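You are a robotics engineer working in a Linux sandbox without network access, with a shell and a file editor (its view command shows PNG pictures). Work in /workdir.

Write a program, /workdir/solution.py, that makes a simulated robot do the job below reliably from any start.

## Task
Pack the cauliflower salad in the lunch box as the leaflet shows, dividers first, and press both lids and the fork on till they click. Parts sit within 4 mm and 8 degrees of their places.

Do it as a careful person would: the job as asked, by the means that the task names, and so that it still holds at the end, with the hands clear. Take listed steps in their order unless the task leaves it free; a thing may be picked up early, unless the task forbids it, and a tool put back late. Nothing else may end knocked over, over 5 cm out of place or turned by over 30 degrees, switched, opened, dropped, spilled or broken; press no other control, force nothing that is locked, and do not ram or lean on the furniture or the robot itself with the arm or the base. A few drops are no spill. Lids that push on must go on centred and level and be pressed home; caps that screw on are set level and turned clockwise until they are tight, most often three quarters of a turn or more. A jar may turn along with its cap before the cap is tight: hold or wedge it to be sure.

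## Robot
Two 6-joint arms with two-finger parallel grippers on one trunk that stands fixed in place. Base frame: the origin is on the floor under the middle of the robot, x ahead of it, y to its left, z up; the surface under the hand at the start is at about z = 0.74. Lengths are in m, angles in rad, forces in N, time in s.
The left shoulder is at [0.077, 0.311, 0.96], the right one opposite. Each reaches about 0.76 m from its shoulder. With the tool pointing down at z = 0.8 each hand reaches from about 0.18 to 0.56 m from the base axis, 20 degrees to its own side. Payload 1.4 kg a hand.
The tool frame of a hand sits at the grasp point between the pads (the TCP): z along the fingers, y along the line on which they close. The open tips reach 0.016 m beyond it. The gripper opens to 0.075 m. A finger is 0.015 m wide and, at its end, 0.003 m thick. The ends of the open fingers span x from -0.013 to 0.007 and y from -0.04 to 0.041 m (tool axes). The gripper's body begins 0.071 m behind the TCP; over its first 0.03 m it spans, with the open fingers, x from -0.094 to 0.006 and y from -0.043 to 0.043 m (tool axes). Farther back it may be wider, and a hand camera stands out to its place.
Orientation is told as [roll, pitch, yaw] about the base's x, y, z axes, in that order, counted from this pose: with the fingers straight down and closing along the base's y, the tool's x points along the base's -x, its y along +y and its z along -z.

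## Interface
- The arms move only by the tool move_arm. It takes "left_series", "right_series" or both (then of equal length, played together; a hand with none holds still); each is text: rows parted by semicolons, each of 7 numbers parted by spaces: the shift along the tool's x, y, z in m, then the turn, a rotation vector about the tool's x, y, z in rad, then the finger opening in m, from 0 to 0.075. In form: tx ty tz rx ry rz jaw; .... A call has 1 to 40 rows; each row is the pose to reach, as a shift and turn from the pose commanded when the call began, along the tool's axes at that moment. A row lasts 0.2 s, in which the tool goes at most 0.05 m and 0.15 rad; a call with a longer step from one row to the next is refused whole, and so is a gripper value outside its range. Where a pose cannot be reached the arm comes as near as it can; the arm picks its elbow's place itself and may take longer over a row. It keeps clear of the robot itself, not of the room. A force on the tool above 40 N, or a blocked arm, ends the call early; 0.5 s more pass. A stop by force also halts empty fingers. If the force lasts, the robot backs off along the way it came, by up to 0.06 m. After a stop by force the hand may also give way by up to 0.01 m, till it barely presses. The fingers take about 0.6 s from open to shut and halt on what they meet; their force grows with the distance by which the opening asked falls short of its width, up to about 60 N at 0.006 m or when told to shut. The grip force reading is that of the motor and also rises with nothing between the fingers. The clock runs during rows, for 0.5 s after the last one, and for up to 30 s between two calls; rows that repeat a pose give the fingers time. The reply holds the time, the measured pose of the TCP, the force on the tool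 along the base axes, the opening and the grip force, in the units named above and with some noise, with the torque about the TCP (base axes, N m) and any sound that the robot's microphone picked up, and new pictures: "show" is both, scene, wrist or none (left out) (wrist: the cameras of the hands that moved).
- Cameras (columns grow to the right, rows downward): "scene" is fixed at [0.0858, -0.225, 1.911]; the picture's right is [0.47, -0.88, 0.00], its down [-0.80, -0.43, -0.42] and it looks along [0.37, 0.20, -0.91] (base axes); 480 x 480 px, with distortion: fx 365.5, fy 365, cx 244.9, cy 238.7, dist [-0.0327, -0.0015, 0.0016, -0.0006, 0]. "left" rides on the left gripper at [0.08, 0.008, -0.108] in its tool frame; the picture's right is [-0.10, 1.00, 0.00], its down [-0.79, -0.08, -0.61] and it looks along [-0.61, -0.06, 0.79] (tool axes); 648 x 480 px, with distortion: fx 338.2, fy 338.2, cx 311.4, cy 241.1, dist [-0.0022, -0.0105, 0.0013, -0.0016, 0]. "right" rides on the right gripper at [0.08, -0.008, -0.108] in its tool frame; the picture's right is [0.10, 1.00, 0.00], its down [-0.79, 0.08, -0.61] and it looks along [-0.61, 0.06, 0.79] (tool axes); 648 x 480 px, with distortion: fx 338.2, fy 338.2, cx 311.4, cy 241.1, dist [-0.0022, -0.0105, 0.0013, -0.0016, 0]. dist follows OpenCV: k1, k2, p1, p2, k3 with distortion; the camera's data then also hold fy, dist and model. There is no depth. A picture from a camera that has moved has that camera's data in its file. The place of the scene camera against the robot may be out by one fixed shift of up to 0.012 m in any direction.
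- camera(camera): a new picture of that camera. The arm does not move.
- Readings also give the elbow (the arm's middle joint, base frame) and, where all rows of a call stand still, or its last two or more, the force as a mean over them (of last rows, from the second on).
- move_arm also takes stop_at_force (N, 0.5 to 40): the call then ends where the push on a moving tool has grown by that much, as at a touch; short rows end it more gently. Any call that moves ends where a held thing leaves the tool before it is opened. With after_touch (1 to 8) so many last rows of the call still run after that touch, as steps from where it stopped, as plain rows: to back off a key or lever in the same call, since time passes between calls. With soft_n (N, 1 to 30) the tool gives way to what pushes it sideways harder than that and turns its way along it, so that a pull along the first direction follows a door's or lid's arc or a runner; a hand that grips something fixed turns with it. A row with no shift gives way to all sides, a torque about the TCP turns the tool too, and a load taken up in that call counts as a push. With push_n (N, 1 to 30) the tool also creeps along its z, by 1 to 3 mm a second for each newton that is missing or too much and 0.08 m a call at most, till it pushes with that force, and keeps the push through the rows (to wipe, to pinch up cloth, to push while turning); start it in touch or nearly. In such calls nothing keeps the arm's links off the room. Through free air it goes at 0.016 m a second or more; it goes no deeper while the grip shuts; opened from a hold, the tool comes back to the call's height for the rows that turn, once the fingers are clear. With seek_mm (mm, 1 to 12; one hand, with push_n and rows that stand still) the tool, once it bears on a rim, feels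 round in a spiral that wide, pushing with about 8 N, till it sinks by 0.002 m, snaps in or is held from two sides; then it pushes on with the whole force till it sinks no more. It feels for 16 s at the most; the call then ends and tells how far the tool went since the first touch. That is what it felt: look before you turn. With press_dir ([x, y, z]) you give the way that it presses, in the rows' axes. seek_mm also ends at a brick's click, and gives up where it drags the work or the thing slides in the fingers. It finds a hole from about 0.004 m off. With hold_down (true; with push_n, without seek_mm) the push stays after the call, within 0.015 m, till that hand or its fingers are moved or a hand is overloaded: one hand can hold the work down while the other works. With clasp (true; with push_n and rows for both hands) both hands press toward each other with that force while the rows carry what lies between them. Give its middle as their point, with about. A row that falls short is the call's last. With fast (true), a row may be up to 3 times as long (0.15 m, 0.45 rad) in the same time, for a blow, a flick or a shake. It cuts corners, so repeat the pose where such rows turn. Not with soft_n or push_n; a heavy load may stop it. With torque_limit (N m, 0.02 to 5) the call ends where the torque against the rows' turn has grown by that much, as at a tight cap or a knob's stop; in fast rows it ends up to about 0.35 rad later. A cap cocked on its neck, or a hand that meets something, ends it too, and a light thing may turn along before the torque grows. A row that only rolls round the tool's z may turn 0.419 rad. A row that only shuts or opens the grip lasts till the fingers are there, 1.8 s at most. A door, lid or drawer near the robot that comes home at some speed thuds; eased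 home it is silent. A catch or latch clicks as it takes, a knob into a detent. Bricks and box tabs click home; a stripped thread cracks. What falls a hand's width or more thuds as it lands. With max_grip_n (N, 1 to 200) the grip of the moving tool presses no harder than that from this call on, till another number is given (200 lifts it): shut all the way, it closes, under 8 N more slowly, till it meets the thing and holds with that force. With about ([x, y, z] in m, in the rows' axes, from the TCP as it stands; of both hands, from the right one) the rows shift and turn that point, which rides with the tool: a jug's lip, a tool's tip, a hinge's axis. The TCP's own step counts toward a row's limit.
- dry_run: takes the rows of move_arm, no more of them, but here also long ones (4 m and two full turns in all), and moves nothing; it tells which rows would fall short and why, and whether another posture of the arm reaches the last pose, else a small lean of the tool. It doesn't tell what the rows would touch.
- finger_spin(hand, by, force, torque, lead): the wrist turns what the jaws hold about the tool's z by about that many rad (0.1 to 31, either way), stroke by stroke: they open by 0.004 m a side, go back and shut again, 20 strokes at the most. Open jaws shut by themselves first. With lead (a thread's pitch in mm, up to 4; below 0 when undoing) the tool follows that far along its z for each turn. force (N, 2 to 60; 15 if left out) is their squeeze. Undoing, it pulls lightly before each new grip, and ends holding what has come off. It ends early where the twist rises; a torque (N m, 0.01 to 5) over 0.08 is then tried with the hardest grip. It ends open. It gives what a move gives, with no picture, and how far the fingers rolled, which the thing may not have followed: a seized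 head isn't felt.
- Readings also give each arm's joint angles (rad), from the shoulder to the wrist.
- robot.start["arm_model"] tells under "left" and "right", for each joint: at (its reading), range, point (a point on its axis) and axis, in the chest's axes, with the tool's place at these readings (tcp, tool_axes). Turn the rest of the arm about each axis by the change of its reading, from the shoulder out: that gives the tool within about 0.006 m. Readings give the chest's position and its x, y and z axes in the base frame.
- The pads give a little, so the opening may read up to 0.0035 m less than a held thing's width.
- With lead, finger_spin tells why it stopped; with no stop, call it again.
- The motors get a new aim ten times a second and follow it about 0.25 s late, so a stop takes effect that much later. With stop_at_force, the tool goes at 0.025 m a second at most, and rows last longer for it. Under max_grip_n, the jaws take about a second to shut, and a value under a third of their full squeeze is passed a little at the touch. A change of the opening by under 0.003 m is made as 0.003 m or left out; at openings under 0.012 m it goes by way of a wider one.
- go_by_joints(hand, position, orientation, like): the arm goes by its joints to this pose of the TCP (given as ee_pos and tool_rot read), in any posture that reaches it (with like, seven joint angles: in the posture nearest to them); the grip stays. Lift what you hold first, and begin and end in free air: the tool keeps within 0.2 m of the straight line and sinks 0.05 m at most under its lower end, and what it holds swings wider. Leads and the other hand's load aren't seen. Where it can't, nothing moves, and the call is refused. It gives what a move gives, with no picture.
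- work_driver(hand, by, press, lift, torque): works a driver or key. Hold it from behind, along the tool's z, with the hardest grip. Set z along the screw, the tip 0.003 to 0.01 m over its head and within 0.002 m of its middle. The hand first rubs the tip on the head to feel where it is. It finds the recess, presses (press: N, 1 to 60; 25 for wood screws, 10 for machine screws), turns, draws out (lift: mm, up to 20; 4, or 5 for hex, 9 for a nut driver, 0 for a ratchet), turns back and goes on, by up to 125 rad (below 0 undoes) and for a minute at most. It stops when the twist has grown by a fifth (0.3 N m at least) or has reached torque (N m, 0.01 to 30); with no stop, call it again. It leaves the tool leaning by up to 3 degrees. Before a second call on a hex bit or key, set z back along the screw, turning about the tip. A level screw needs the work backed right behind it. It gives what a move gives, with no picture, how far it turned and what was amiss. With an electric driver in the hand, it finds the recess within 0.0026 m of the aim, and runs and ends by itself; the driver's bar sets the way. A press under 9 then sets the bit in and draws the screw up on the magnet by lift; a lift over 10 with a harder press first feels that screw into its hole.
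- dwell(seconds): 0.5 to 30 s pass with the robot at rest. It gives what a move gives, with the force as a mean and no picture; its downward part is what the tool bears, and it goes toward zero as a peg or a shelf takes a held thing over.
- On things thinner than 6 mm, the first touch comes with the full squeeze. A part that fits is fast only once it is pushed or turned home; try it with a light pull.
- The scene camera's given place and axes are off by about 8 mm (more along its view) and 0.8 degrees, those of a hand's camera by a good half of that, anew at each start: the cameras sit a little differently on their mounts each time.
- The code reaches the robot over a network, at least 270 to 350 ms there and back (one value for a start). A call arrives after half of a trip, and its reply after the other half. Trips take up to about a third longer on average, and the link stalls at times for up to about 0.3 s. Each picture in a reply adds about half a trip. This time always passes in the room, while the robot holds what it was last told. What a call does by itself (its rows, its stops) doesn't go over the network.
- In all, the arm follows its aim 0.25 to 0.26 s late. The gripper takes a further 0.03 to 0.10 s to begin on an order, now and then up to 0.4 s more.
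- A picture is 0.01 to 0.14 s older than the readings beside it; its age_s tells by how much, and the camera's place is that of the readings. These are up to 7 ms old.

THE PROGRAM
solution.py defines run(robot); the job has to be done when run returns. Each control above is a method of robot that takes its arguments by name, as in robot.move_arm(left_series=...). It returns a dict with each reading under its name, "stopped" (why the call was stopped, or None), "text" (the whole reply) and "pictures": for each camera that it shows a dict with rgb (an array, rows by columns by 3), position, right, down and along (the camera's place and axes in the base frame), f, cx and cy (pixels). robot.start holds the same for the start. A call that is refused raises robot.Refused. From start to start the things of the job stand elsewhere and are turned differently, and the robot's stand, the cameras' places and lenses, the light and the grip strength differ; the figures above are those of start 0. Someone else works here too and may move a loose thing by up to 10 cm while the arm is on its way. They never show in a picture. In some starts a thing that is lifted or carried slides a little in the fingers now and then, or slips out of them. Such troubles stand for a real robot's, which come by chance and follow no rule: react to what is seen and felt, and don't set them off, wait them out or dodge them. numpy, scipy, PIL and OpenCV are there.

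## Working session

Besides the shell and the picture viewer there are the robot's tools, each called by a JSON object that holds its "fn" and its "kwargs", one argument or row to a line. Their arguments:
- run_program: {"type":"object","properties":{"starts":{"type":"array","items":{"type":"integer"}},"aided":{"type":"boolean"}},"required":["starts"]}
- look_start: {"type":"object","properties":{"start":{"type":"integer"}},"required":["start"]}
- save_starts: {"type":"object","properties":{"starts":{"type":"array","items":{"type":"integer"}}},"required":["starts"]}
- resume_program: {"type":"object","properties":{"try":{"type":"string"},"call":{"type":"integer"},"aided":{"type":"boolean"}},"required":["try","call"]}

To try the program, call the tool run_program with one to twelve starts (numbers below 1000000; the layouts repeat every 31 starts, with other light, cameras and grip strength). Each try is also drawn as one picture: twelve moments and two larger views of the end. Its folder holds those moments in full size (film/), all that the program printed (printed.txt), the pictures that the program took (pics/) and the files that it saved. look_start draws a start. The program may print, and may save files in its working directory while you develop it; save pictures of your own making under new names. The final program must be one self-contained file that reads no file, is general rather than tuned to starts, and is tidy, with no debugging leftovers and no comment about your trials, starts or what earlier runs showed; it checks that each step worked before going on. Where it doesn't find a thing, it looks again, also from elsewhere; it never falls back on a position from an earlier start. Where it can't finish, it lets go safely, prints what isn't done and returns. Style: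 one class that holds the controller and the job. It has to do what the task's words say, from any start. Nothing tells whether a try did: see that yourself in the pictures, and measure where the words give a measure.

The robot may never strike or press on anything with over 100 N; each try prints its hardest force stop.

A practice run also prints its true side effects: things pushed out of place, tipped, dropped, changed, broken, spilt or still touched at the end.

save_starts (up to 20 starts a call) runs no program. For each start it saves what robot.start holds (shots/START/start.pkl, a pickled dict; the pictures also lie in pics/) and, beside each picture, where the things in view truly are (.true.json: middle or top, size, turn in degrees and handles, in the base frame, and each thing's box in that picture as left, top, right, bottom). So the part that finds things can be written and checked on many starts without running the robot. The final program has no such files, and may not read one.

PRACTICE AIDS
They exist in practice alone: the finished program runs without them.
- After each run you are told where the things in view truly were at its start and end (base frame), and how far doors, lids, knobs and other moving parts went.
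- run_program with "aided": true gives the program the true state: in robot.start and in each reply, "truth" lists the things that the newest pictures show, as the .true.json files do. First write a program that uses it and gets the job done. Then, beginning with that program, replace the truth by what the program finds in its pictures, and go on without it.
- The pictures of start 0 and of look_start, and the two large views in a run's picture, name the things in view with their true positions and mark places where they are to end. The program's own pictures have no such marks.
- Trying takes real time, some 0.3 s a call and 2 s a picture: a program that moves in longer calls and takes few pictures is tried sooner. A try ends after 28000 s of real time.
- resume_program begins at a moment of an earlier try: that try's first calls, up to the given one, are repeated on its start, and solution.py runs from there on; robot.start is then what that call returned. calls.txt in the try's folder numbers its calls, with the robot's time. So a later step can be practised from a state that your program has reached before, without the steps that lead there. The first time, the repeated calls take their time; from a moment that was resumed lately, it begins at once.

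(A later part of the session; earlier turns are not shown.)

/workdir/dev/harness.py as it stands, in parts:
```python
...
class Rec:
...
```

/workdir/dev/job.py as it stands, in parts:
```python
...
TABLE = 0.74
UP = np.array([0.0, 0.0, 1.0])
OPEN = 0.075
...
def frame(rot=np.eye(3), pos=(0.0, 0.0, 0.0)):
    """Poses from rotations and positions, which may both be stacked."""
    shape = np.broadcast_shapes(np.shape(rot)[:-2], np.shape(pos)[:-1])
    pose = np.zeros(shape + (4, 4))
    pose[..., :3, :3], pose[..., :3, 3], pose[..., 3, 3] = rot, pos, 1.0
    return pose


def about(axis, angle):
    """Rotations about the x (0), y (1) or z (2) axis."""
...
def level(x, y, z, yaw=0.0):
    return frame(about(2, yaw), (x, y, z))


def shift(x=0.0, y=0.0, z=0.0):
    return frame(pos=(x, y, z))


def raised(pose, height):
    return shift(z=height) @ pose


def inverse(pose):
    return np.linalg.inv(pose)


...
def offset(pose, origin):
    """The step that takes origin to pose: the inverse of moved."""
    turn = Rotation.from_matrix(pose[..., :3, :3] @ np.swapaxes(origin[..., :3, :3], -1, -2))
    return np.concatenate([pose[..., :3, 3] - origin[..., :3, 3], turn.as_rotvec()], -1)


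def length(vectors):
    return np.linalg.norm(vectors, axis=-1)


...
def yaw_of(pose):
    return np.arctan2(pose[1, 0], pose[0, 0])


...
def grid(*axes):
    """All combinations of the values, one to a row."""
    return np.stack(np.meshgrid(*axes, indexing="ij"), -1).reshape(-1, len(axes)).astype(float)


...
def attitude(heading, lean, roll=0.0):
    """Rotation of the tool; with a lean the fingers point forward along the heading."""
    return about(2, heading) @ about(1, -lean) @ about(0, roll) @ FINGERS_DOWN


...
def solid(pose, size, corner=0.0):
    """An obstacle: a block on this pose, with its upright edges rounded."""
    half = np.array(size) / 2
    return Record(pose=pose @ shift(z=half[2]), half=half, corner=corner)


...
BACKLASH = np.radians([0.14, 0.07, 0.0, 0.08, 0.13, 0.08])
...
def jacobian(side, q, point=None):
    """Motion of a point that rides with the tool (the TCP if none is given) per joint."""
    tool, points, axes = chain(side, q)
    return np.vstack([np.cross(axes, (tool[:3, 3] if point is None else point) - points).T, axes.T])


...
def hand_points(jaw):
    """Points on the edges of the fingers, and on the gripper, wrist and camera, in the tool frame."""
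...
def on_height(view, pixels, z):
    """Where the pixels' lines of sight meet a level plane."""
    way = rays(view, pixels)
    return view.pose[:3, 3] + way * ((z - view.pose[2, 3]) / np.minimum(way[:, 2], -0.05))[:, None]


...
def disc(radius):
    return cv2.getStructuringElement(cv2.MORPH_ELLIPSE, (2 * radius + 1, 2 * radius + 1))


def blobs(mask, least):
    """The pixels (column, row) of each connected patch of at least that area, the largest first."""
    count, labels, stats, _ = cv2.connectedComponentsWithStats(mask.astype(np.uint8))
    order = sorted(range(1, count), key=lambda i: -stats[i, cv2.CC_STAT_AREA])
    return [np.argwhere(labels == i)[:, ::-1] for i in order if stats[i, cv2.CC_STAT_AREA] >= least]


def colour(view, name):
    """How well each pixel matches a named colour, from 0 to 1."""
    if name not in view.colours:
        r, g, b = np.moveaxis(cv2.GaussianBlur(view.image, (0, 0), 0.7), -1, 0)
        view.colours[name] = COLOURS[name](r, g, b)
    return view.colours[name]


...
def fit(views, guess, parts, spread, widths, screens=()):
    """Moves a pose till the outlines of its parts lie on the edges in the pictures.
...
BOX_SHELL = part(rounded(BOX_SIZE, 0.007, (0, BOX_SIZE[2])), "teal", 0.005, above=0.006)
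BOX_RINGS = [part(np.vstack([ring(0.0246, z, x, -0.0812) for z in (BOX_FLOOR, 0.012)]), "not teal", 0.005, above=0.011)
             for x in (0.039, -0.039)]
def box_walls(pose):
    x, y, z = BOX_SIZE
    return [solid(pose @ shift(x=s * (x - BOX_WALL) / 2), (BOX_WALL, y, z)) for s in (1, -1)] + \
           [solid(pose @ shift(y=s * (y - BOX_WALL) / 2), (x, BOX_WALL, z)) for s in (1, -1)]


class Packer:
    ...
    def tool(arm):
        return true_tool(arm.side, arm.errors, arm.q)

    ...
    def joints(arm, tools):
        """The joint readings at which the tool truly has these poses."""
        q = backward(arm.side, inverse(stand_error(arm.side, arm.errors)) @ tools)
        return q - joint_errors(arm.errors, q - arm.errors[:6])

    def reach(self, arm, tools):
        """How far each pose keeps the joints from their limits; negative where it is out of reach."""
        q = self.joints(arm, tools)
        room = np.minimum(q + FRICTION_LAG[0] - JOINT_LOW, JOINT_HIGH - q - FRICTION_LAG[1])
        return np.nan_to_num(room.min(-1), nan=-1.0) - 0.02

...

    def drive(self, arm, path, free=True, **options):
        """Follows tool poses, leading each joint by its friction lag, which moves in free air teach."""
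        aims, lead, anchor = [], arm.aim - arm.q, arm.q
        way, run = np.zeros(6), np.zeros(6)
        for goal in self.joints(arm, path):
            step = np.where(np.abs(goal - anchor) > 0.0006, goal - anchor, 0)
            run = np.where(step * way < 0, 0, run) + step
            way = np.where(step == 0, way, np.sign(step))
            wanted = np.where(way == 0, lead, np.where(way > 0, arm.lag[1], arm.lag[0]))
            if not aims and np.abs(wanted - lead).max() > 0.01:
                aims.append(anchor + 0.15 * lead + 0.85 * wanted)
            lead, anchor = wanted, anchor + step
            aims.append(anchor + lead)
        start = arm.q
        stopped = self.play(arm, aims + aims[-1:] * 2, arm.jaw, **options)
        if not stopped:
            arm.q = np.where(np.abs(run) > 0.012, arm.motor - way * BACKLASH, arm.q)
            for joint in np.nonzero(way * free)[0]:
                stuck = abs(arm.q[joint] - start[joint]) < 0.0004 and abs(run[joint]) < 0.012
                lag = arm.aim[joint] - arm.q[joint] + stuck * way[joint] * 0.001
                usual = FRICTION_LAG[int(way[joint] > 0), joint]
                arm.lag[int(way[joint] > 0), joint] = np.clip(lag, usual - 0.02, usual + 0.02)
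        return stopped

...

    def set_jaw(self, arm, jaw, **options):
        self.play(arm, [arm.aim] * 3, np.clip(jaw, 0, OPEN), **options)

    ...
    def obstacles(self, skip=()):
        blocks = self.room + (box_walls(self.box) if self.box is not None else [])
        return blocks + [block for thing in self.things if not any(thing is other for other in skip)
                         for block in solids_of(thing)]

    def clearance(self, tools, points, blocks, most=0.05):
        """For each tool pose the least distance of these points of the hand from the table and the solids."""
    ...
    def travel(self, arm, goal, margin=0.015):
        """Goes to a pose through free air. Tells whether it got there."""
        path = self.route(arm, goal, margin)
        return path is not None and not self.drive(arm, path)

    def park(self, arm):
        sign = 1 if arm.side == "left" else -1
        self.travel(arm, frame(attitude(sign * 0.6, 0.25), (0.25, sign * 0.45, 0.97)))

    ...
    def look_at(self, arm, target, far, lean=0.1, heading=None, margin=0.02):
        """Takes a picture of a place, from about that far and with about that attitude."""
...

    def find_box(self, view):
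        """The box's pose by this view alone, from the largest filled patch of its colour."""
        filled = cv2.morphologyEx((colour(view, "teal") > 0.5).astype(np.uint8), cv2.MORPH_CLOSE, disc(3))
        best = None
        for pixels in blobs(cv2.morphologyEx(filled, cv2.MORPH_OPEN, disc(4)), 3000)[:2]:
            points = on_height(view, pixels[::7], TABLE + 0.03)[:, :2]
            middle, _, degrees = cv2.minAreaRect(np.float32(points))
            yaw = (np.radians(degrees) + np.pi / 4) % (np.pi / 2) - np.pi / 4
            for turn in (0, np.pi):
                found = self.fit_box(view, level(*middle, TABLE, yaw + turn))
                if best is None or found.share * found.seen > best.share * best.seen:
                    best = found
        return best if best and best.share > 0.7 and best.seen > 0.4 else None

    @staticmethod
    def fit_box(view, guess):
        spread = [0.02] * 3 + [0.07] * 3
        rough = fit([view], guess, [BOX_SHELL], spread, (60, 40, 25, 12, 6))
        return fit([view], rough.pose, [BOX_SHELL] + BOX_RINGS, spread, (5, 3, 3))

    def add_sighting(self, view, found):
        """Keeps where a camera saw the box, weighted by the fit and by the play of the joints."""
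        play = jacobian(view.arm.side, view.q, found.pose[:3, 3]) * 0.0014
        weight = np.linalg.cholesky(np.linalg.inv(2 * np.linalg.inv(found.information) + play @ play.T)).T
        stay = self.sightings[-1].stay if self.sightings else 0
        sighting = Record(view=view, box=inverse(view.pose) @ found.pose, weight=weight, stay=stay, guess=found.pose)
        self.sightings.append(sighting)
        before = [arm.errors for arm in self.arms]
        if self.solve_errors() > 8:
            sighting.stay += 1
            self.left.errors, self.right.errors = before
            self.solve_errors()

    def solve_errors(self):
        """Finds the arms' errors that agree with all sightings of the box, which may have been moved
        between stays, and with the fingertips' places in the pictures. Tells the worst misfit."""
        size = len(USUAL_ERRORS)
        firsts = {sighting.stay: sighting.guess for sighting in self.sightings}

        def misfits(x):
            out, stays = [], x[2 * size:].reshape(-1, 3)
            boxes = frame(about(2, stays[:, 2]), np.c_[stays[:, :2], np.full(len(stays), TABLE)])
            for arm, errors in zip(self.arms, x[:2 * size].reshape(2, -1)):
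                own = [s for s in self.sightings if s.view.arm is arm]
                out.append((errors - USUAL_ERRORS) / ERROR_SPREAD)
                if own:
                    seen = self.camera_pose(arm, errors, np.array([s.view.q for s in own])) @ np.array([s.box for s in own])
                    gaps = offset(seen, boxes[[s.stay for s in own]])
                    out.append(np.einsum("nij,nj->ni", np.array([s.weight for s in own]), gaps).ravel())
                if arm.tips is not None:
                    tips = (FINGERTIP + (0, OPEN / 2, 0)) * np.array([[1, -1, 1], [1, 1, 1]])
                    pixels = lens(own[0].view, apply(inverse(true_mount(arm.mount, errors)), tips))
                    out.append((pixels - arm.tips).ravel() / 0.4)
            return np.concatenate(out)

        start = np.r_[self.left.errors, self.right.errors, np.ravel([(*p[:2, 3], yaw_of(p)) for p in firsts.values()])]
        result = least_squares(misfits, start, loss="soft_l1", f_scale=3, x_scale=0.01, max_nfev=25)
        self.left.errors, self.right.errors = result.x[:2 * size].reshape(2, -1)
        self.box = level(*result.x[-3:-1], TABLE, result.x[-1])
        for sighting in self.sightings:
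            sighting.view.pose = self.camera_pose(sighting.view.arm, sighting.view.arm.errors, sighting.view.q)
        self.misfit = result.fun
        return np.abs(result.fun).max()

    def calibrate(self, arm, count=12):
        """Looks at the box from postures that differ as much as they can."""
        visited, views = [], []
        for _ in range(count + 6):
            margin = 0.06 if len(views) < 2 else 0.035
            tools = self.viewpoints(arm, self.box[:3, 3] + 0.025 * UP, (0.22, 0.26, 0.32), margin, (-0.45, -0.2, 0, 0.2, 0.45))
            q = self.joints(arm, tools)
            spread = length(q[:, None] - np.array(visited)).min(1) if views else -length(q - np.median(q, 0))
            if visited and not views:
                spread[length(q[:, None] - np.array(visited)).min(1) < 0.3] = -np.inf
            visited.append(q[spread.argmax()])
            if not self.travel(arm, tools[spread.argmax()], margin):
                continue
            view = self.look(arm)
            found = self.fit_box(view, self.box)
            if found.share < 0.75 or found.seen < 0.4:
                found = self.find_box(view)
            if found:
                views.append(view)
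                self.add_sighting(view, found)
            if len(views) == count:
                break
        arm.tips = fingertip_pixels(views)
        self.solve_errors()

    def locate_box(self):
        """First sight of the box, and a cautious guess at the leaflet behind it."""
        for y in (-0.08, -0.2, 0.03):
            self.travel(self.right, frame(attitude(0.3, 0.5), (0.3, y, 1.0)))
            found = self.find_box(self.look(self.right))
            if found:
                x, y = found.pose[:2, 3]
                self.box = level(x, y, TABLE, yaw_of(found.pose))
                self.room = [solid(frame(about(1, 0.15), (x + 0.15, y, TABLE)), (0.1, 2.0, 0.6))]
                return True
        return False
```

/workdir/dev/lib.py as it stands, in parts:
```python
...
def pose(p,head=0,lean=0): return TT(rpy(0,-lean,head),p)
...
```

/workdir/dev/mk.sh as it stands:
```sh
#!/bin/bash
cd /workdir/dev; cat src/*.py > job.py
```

```bash
cd /workdir; python - <<'E'
s=open('dev/src/d_ctrl.py').read()
a=s.index('    def drive(self');b=s.index('    def set_jaw')
s=s[:a]+'''    def follow(self, arm, goals, **options):
        """Moves through joint angles, leading each joint by the lag that its friction causes."""
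        aims, anchor, way, run = [], arm.q, np.zeros(6), np.zeros(6)
        lead = np.clip(arm.aim - arm.q, *(0.8 * arm.lag))
        for goal in goals:
            step = np.where(np.abs(goal - anchor) > 0.0006, goal - anchor, 0)
            run = np.where(step * way < 0, 0, run) + step
            way = np.where(step == 0, way, np.sign(step))
            wanted = np.where(way == 0, lead, np.where(way > 0, arm.lag[1], arm.lag[0]))
            if not aims and np.abs(wanted - lead).max() > 0.01:
                aims.append(anchor + 0.1 * lead + 0.9 * wanted)
            lead, anchor = wanted, anchor + step
            aims.append(anchor + lead)
        stopped = self.play(arm, aims + aims[-1:] * 2, arm.jaw, **options)
        if not stopped:
            arm.q = np.where(np.abs(run) > 0.015, arm.motor - way * BACKLASH, arm.q)
        return stopped

    def drive(self, arm, path, **options):
        return self.follow(arm, self.joints(arm, path), **options)

    def fine_step(self, arm, goal, lever):
        """The best change of the joints toward a pose. A joint sticks and slips in a very small
        step, so each one either stays or makes a fair step, and the others make up for it."""
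        full = self.joints(arm, goal) - arm.q
        rows = jacobian(arm.side, arm.q + full / 2) * np.array([1, 1, 0.6, lever, lever, lever])[:, None]
        best, best_cost = np.zeros(6), length(rows @ full)
        for moving in grid(*[(0, 1)] * 6)[1:].astype(bool):
            step = np.zeros(6)
            step[moving] = np.linalg.lstsq(rows[:, moving], rows @ full, rcond=None)[0]
            scatter = np.where(np.abs(step) < 0.015, 0.003, 0.0015) * moving
            cost = np.hypot(length(rows @ (full - step)), np.linalg.norm(rows * scatter))
            if cost < best_cost and np.abs(step[moving]).min() > 0.004:
                best, best_cost = step, cost
        return best

    def creep(self, arm, goal, lever=0.07, free=True, **options):
        """A short, exact move at a steady pace; lever weighs turns against shifts. In free air it
        also learns the joints' lags. Tells whether anything was left to do."""
        step = self.fine_step(arm, goal, lever)
        if not step.any():
            return False
        count = int(np.abs(step).max() / 0.014) + 1
        stopped = self.follow(arm, arm.q + step * np.arange(1, count + 1)[:, None] / count, **options)
        if free and not stopped:
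            for joint in np.nonzero(step)[0]:
                way, gain = int(step[joint] > 0), 0.6 if abs(step[joint]) > 0.015 else 0.25
                arm.lag[way, joint] += gain * np.clip(arm.aim[joint] - arm.q[joint] - arm.lag[way, joint], -0.01, 0.01)
        return True

    def settle(self, arm, goal, lever=0.07):
        for _ in range(4):
            if not self.creep(arm, goal, lever):
                break

'''+s[b:]
a=s.index('    def find_box(self');b=s.index('    def solve_errors')
s=s[:a]+'''    def find_box(self, view):
        """The box by this view alone, from the largest filled patches of its colour."""
        filled = cv2.morphologyEx((colour(view, "teal") > 0.5).astype(np.uint8), cv2.MORPH_CLOSE, disc(3))
        finds = []
        for pixels in blobs(cv2.morphologyEx(filled, cv2.MORPH_OPEN, disc(4)), 3000)[:2]:
            middle, _, degrees = cv2.minAreaRect(np.float32(on_height(view, pixels[::7], TABLE + 0.03)[:, :2]))
            yaw = (np.radians(degrees) + np.pi / 4) % (np.pi / 2) - np.pi / 4
            turns = (0, np.pi) if self.box is None else (np.pi * (self.box[0, 0] < 0),)
            finds += [self.fit_box(view, level(*middle, TABLE, yaw + turn)) for turn in turns]
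        best = max(finds, key=lambda found: found.share, default=None)
        return best if best and best.share > 0.7 and best.seen > 0.4 else None

    @staticmethod
    def fit_box(view, guess):
        spread = [0.02] * 3 + [0.07] * 3
        rough = fit([view], guess, [BOX_SHELL], spread, (60, 40, 25, 12, 6)).pose
        return fit([view], rough, [BOX_SHELL] + BOX_RINGS, spread, (5, 3, 3), box_walls(rough))

    def add_sighting(self, view, found):
        """Keeps where a camera saw the box, weighted by the fit and by the play of the joints. One
        that disagrees with the others shows that the box was moved, or else is thrown away."""
        play = jacobian(view.arm.side, view.q, found.pose[:3, 3]) * 0.0014
        weight = np.linalg.cholesky(np.linalg.inv(2 * np.linalg.inv(found.information) + play @ play.T)).T
        stay = self.sightings[-1].stay if self.sightings else 0
        sighting = Record(view=view, box=inverse(view.pose) @ found.pose, weight=weight, stay=stay, guess=found.pose)
        before = [arm.errors for arm in self.arms], self.box
        self.sightings.append(sighting)
        for _ in range(2):
            if self.solve_errors() < 6:
                return True
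            (self.left.errors, self.right.errors), self.box = before
            sighting.stay += 1
        self.sightings.pop()
        return False

'''+s[b:]
s=s.replace('''Tells the worst misfit."""''','''Tells the last misfit."""''')
s=s.replace('''                    out.append(np.einsum("nij,nj->ni", np.array([s.weight for s in own]), gaps).ravel())
''','''                    for sighting, gap in zip(own, gaps):
                        sighting.misfit = sighting.weight @ gap
                        out.append(sighting.misfit)
''')
s=s.replace('x_scale=0.01, max_nfev=25)','x_scale=0.01, ftol=1e-4, max_nfev=25)')
s=s.replace('''        self.misfit = result.fun
        return np.abs(result.fun).max()''','''        return np.abs(self.sightings[-1].misfit).max()''')
s=s.replace('''            if found:
                views.append(view)
                self.add_sighting(view, found)
''','''            if found and self.add_sighting(view, found):
                views.append(view)
''')
s=s.replace('''frame(attitude(0.3, 0.5), (0.3, y, 1.0))''','''frame(attitude(0.2, 0.25), (0.37, y, 1.0))''')
s=s.replace('''                self.room = [solid(frame(about(1, 0.15), (x + 0.15, y, TABLE)), (0.1, 2.0, 0.6))]''','''                self.room = [solid(frame(about(1, 0.15), (x + 0.15, y, TABLE)), (0.1, 2.0, 0.6)),
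                             solid(shift(x, y, TABLE), (1.0, 2.0, 0.05))]''')
s=s.replace("margin = 0.06 if len(views) < 2 else 0.035","margin = 0.06 if len(views) < 2 else 0.03")
s=s.replace("(0.22, 0.26, 0.32), margin","(0.23, 0.27, 0.32), margin")
open('dev/src/d_ctrl.py','w').write(s)
E
dev/mk.sh; cat > solution.py <<'E'
import sys; sys.path.insert(0,'/workdir/dev')
from job import *
from harness import *
class Dev(Packer):
    def follow(self,arm,goals,**k):
        q0=arm.q.copy();r=super().follow(arm,goals,**k)
        self.moves.append((self.robot.n,self.tag,arm.side,np.array(goals),q0,arm.q.copy(),arm.aim.copy(),arm.force.copy()))
        return r
    def look(self,arm):
        v=super().look(arm);self.shots.append((self.robot.n,self.tag,arm.side,arm.q.copy(),arm.motor.copy()));self.note();return v
    def note(self):
        for t in self.robot.truth or []:
            if not any(u['name']==t['name'] and np.allclose(u['centre'],t['centre'],atol=.002) for u in self.true): self.true.append(t)
def run(robot):
    p=Dev(Rec(robot));p.moves=[];p.shots=[];p.tag='first';t=time.time();p.true=[];p.note();p.errs=[]
    try:
        p.park(p.left);p.locate_box()
        p.tag='cal'
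        p.calibrate(p.right,14);p.park(p.right)
        p.calibrate(p.left,14)
        tb=[t for t in p.true if t['name']=='lunch box'][0]
        print('misfit',np.std([s.misfit for s in p.sightings]).round(2),'stays',p.sightings[-1].stay,len(p.sightings),'box err',((p.box[:2,3]-tb['centre'][:2])*1e3).round(1),(np.degrees(yaw_of(p.box))-90-tb['yaw']).round(1),int(time.time()-t))
        p.tag='survey';bx,by=p.box[:2,3]
        for dx,dy in((-.12,.1),(.08,.22),(.08,.42),(-.1,.45),(-.1,.25)):
            if p.look_at(p.left,np.array([bx+dx,by+dy,TABLE]),.28,.1) is None: print('no view',dx,dy)
        p.tag='leaf'
        for dy in(.25,.1):
            p.travel(p.left,frame(attitude(-.2,.9),(bx-.06,by+dy,.98)));p.look(p.left)
        p.room=[solid(frame(about(1,.15),(bx+.15,by,TABLE)),(.1,.47,.32)),solid(shift(bx+.24,by,TABLE),(.1,2,1)),solid(shift(bx,by,TABLE),(1,2,.045))]
        a=p.left
        for t in list(p.true):
            if t['size'][0]>.06: continue
            c=np.array(t['centre']);b=np.arctan2(c[1]-.3,c[0]-.06)
            H=grid(b+np.array([0,.3,-.3,.6,-.6]),np.arange(.25,.85,.05));T=frame(attitude(*H.T),c+.07*UP)
            ok=(p.reach(a,T)>.02)&(p.reach(a,raised(T,.045))>0)&(p.clearance(T,hand_points(OPEN),p.obstacles())>.008)
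            if not ok.any(): print('no hover',t['name'],c);continue
            T=T[ok][np.argmin((H[:,1]+.3*abs(H[:,0]-b))[ok])];p.tag='move'
            if not p.travel(a,raised(T,.045)): print('no route',c);continue
            p.tag='creep';e=[]
            for h in(.025,.012,0):
                p.creep(a,raised(T,h));d=offset(p.tool(a),raised(T,h));e.append(np.r_[about(2,-b)@d[:3],d[3:]])
            p.errs.append(e);p.tag='hover '+t['name'];p.look(a)
        e=np.array(p.errs)*1e3;print('creep rms',np.sqrt((e**2).mean(0))[:,:3].round(1).tolist(),'max',np.abs(e).max(0)[2].round(1))
        p.tag='move';p.park(p.left);p.tag='leaf'
        for dy in(-.1,-.25):
            p.travel(p.right,frame(attitude(.2,.9),(bx-.06,by+dy,.98)));p.look(p.right)
        p.tag='survey'
        for dx,dy in((.06,-.33),(-.1,-.27),(-.13,-.05)):
            if p.look_at(p.right,np.array([bx+dx,by+dy,TABLE]),.28,.1) is None: print('no view',dx,dy)
        for t in list(p.true):
            if t['name'] in('lunch box lid','picnic fork','divider'):
                p.tag='near '+t['name'];p.look_at(p.right,np.array(t['centre']),.17,.2,heading=1.3 if t['name']!='lunch box lid' else 0,margin=.012)
        p.tag='move';p.park(p.right)
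    finally:
        pickle.dump(dict(moves=p.moves,shots=p.shots,arms=p.arms,box=p.box,true=p.true,errs=p.errs,sight=[(s.view.arm.side,s.view.q,s.box,s.weight,s.stay) for s in p.sightings]),open('state.pkl','wb'))
E
```

```text
(no output)
```

{"fn": "run_program", "kwargs": {
  "starts": [2,0],
  "aided": true
}}

```text
start 2: the program ran to its end; ended at 398 s after 148 calls; force stops 0; side effects: none; picture: runs/010_start2/film.png
truly, at the start (base frame, m): lunch box middle [0.503, 0.022, 0.765], turned -90.0 degrees; divider middle [0.366, -0.209, 0.767], turned -99.0 degrees; divider middle [0.41, -0.216, 0.767], turned -99.0 degrees; raw floret middle [0.598, 0.518, 0.757], turned -85.0 degrees; raw floret middle [0.664, 0.515, 0.757], turned -67.0 degrees; raw floret middle [0.366, 0.405, 0.757], turned 89.0 degrees; raw floret middle [0.414, 0.418, 0.756], turned -88.0 degrees; raw floret middle [0.527, 0.529, 0.757], turned 65.0 degrees; raw floret middle [0.348, 0.321, 0.757], turned -36.0 degrees; cucumber chunk middle [0.51, 0.376, 0.76], turned -107.0 degrees; cucumber chunk middle [0.623, 0.422, 0.76], turned 90.0 degrees; cucumber chunk middle [0.66, 0.312, 0.76], turned -109.0 degrees; sweet corn cup middle [0.384, 0.246, 0.759], turned -84.0 degrees; dressing pot middle [0.365, 0.131, 0.758], turned -88.0 degrees; dressing pot lid middle [0.386, 0.52, 0.746], turned -176.0 degrees; lunch box lid middle [0.574, -0.437, 0.754], turned -103.0 degrees
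truly, at the end (base frame, m): lunch box middle [0.503, 0.022, 0.765], turned -90.0 degrees; divider middle [0.366, -0.209, 0.767], turned -99.0 degrees; divider middle [0.41, -0.216, 0.767], turned -99.0 degrees; raw floret middle [0.598, 0.518, 0.757], turned -85.0 degrees; raw floret middle [0.664, 0.515, 0.757], turned -67.0 degrees; raw floret middle [0.366, 0.405, 0.757], turned 89.0 degrees; raw floret middle [0.414, 0.418, 0.756], turned -88.0 degrees; raw floret middle [0.527, 0.529, 0.757], turned 65.0 degrees; cucumber chunk middle [0.51, 0.376, 0.76], turned -107.0 degrees; cucumber chunk middle [0.623, 0.422, 0.76], turned 90.0 degrees; cucumber chunk middle [0.66, 0.312, 0.76], turned -109.0 degrees; sweet corn cup middle [0.384, 0.246, 0.759], turned -84.0 degrees; dressing pot middle [0.365, 0.131, 0.758], turned -88.0 degrees; dressing pot lid middle [0.386, 0.52, 0.746], turned -176.0 degrees; lunch box lid middle [0.574, -0.437, 0.754], turned -103.0 degrees; picnic fork middle [0.351, 0.01, 0.746], turned -78.0 degrees
misfit 0.98 stays 0 28 box err [ 8.7 -0.9] 0.4 103
no hover raw floret [0.664 0.515 0.757]
no hover cucumber chunk [0.66  0.312 0.76 ]
creep rms [[1.1, 0.5, 3.1], [1.2, 0.5, 2.3], [0.7, 0.5, 0.8]] max [ 1.4  0.6  1.3  7.9 13.1  4.9]

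start 0: the program ran to its end; ended at 393 s after 155 calls; force stops 0; side effects: none; picture: runs/010_start0/film.png
truly, at the start (base frame, m): lunch box middle [0.498, -0.164, 0.765], turned -95.0 degrees; divider middle [0.393, -0.415, 0.767], turned -89.0 degrees; divider middle [0.437, -0.414, 0.767], turned -89.0 degrees; raw floret middle [0.479, 0.011, 0.757], turned 40.0 degrees; raw floret middle [0.44, 0.287, 0.765], turned -91.0 degrees; raw floret middle [0.376, 0.167, 0.757], turned -109.0 degrees; raw floret middle [0.499, 0.384, 0.757], turned 34.0 degrees; raw floret middle [0.548, 0.207, 0.765], turned 98.0 degrees; raw floret middle [0.38, 0.013, 0.757], turned -163.0 degrees; cucumber chunk middle [0.639, 0.375, 0.752], turned -89.0 degrees; cucumber chunk middle [0.668, 0.284, 0.759], turned -31.0 degrees; cucumber chunk middle [0.624, 0.131, 0.76], turned -28.0 degrees; sweet corn cup middle [0.362, 0.094, 0.759], turned 11.0 degrees; dressing pot middle [0.349, 0.385, 0.758], turned -80.0 degrees; dressing pot lid middle [0.367, 0.252, 0.746], turned -86.0 degrees; lunch box lid middle [0.584, -0.487, 0.754], turned -90.0 degrees
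truly, at the end (base frame, m): lunch box middle [0.498, -0.164, 0.765], turned -95.0 degrees; divider middle [0.393, -0.415, 0.767], turned -89.0 degrees; divider middle [0.437, -0.414, 0.767], turned -89.0 degrees; raw floret middle [0.479, 0.011, 0.757], turned 40.0 degrees; raw floret middle [0.44, 0.287, 0.765], turned -91.0 degrees; raw floret middle [0.376, 0.167, 0.757], turned -109.0 degrees; raw floret middle [0.499, 0.384, 0.757], turned 34.0 degrees; raw floret middle [0.548, 0.207, 0.765], turned 98.0 degrees; raw floret middle [0.38, 0.013, 0.757], turned -163.0 degrees; cucumber chunk middle [0.639, 0.375, 0.752], turned -89.0 degrees; cucumber chunk middle [0.668, 0.284, 0.759], turned -31.0 degrees; cucumber chunk middle [0.624, 0.131, 0.76], turned -28.0 degrees; sweet corn cup middle [0.362, 0.094, 0.759], turned 11.0 degrees; dressing pot middle [0.349, 0.385, 0.758], turned -80.0 degrees; dressing pot lid middle [0.367, 0.252, 0.746], turned -86.0 degrees; lunch box lid middle [0.584, -0.487, 0.754], turned -90.0 degrees
misfit 2.23 stays 1 28 box err [ 7.  -7.4] -1.1 103
no hover cucumber chunk [0.668 0.284 0.759]
creep rms [[1.2, 0.6, 2.5], [0.6, 0.4, 1.4], [1.0, 0.4, 2.2]] max [ 2.2  0.7  6.7  6.7 22.6  6.2]
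```

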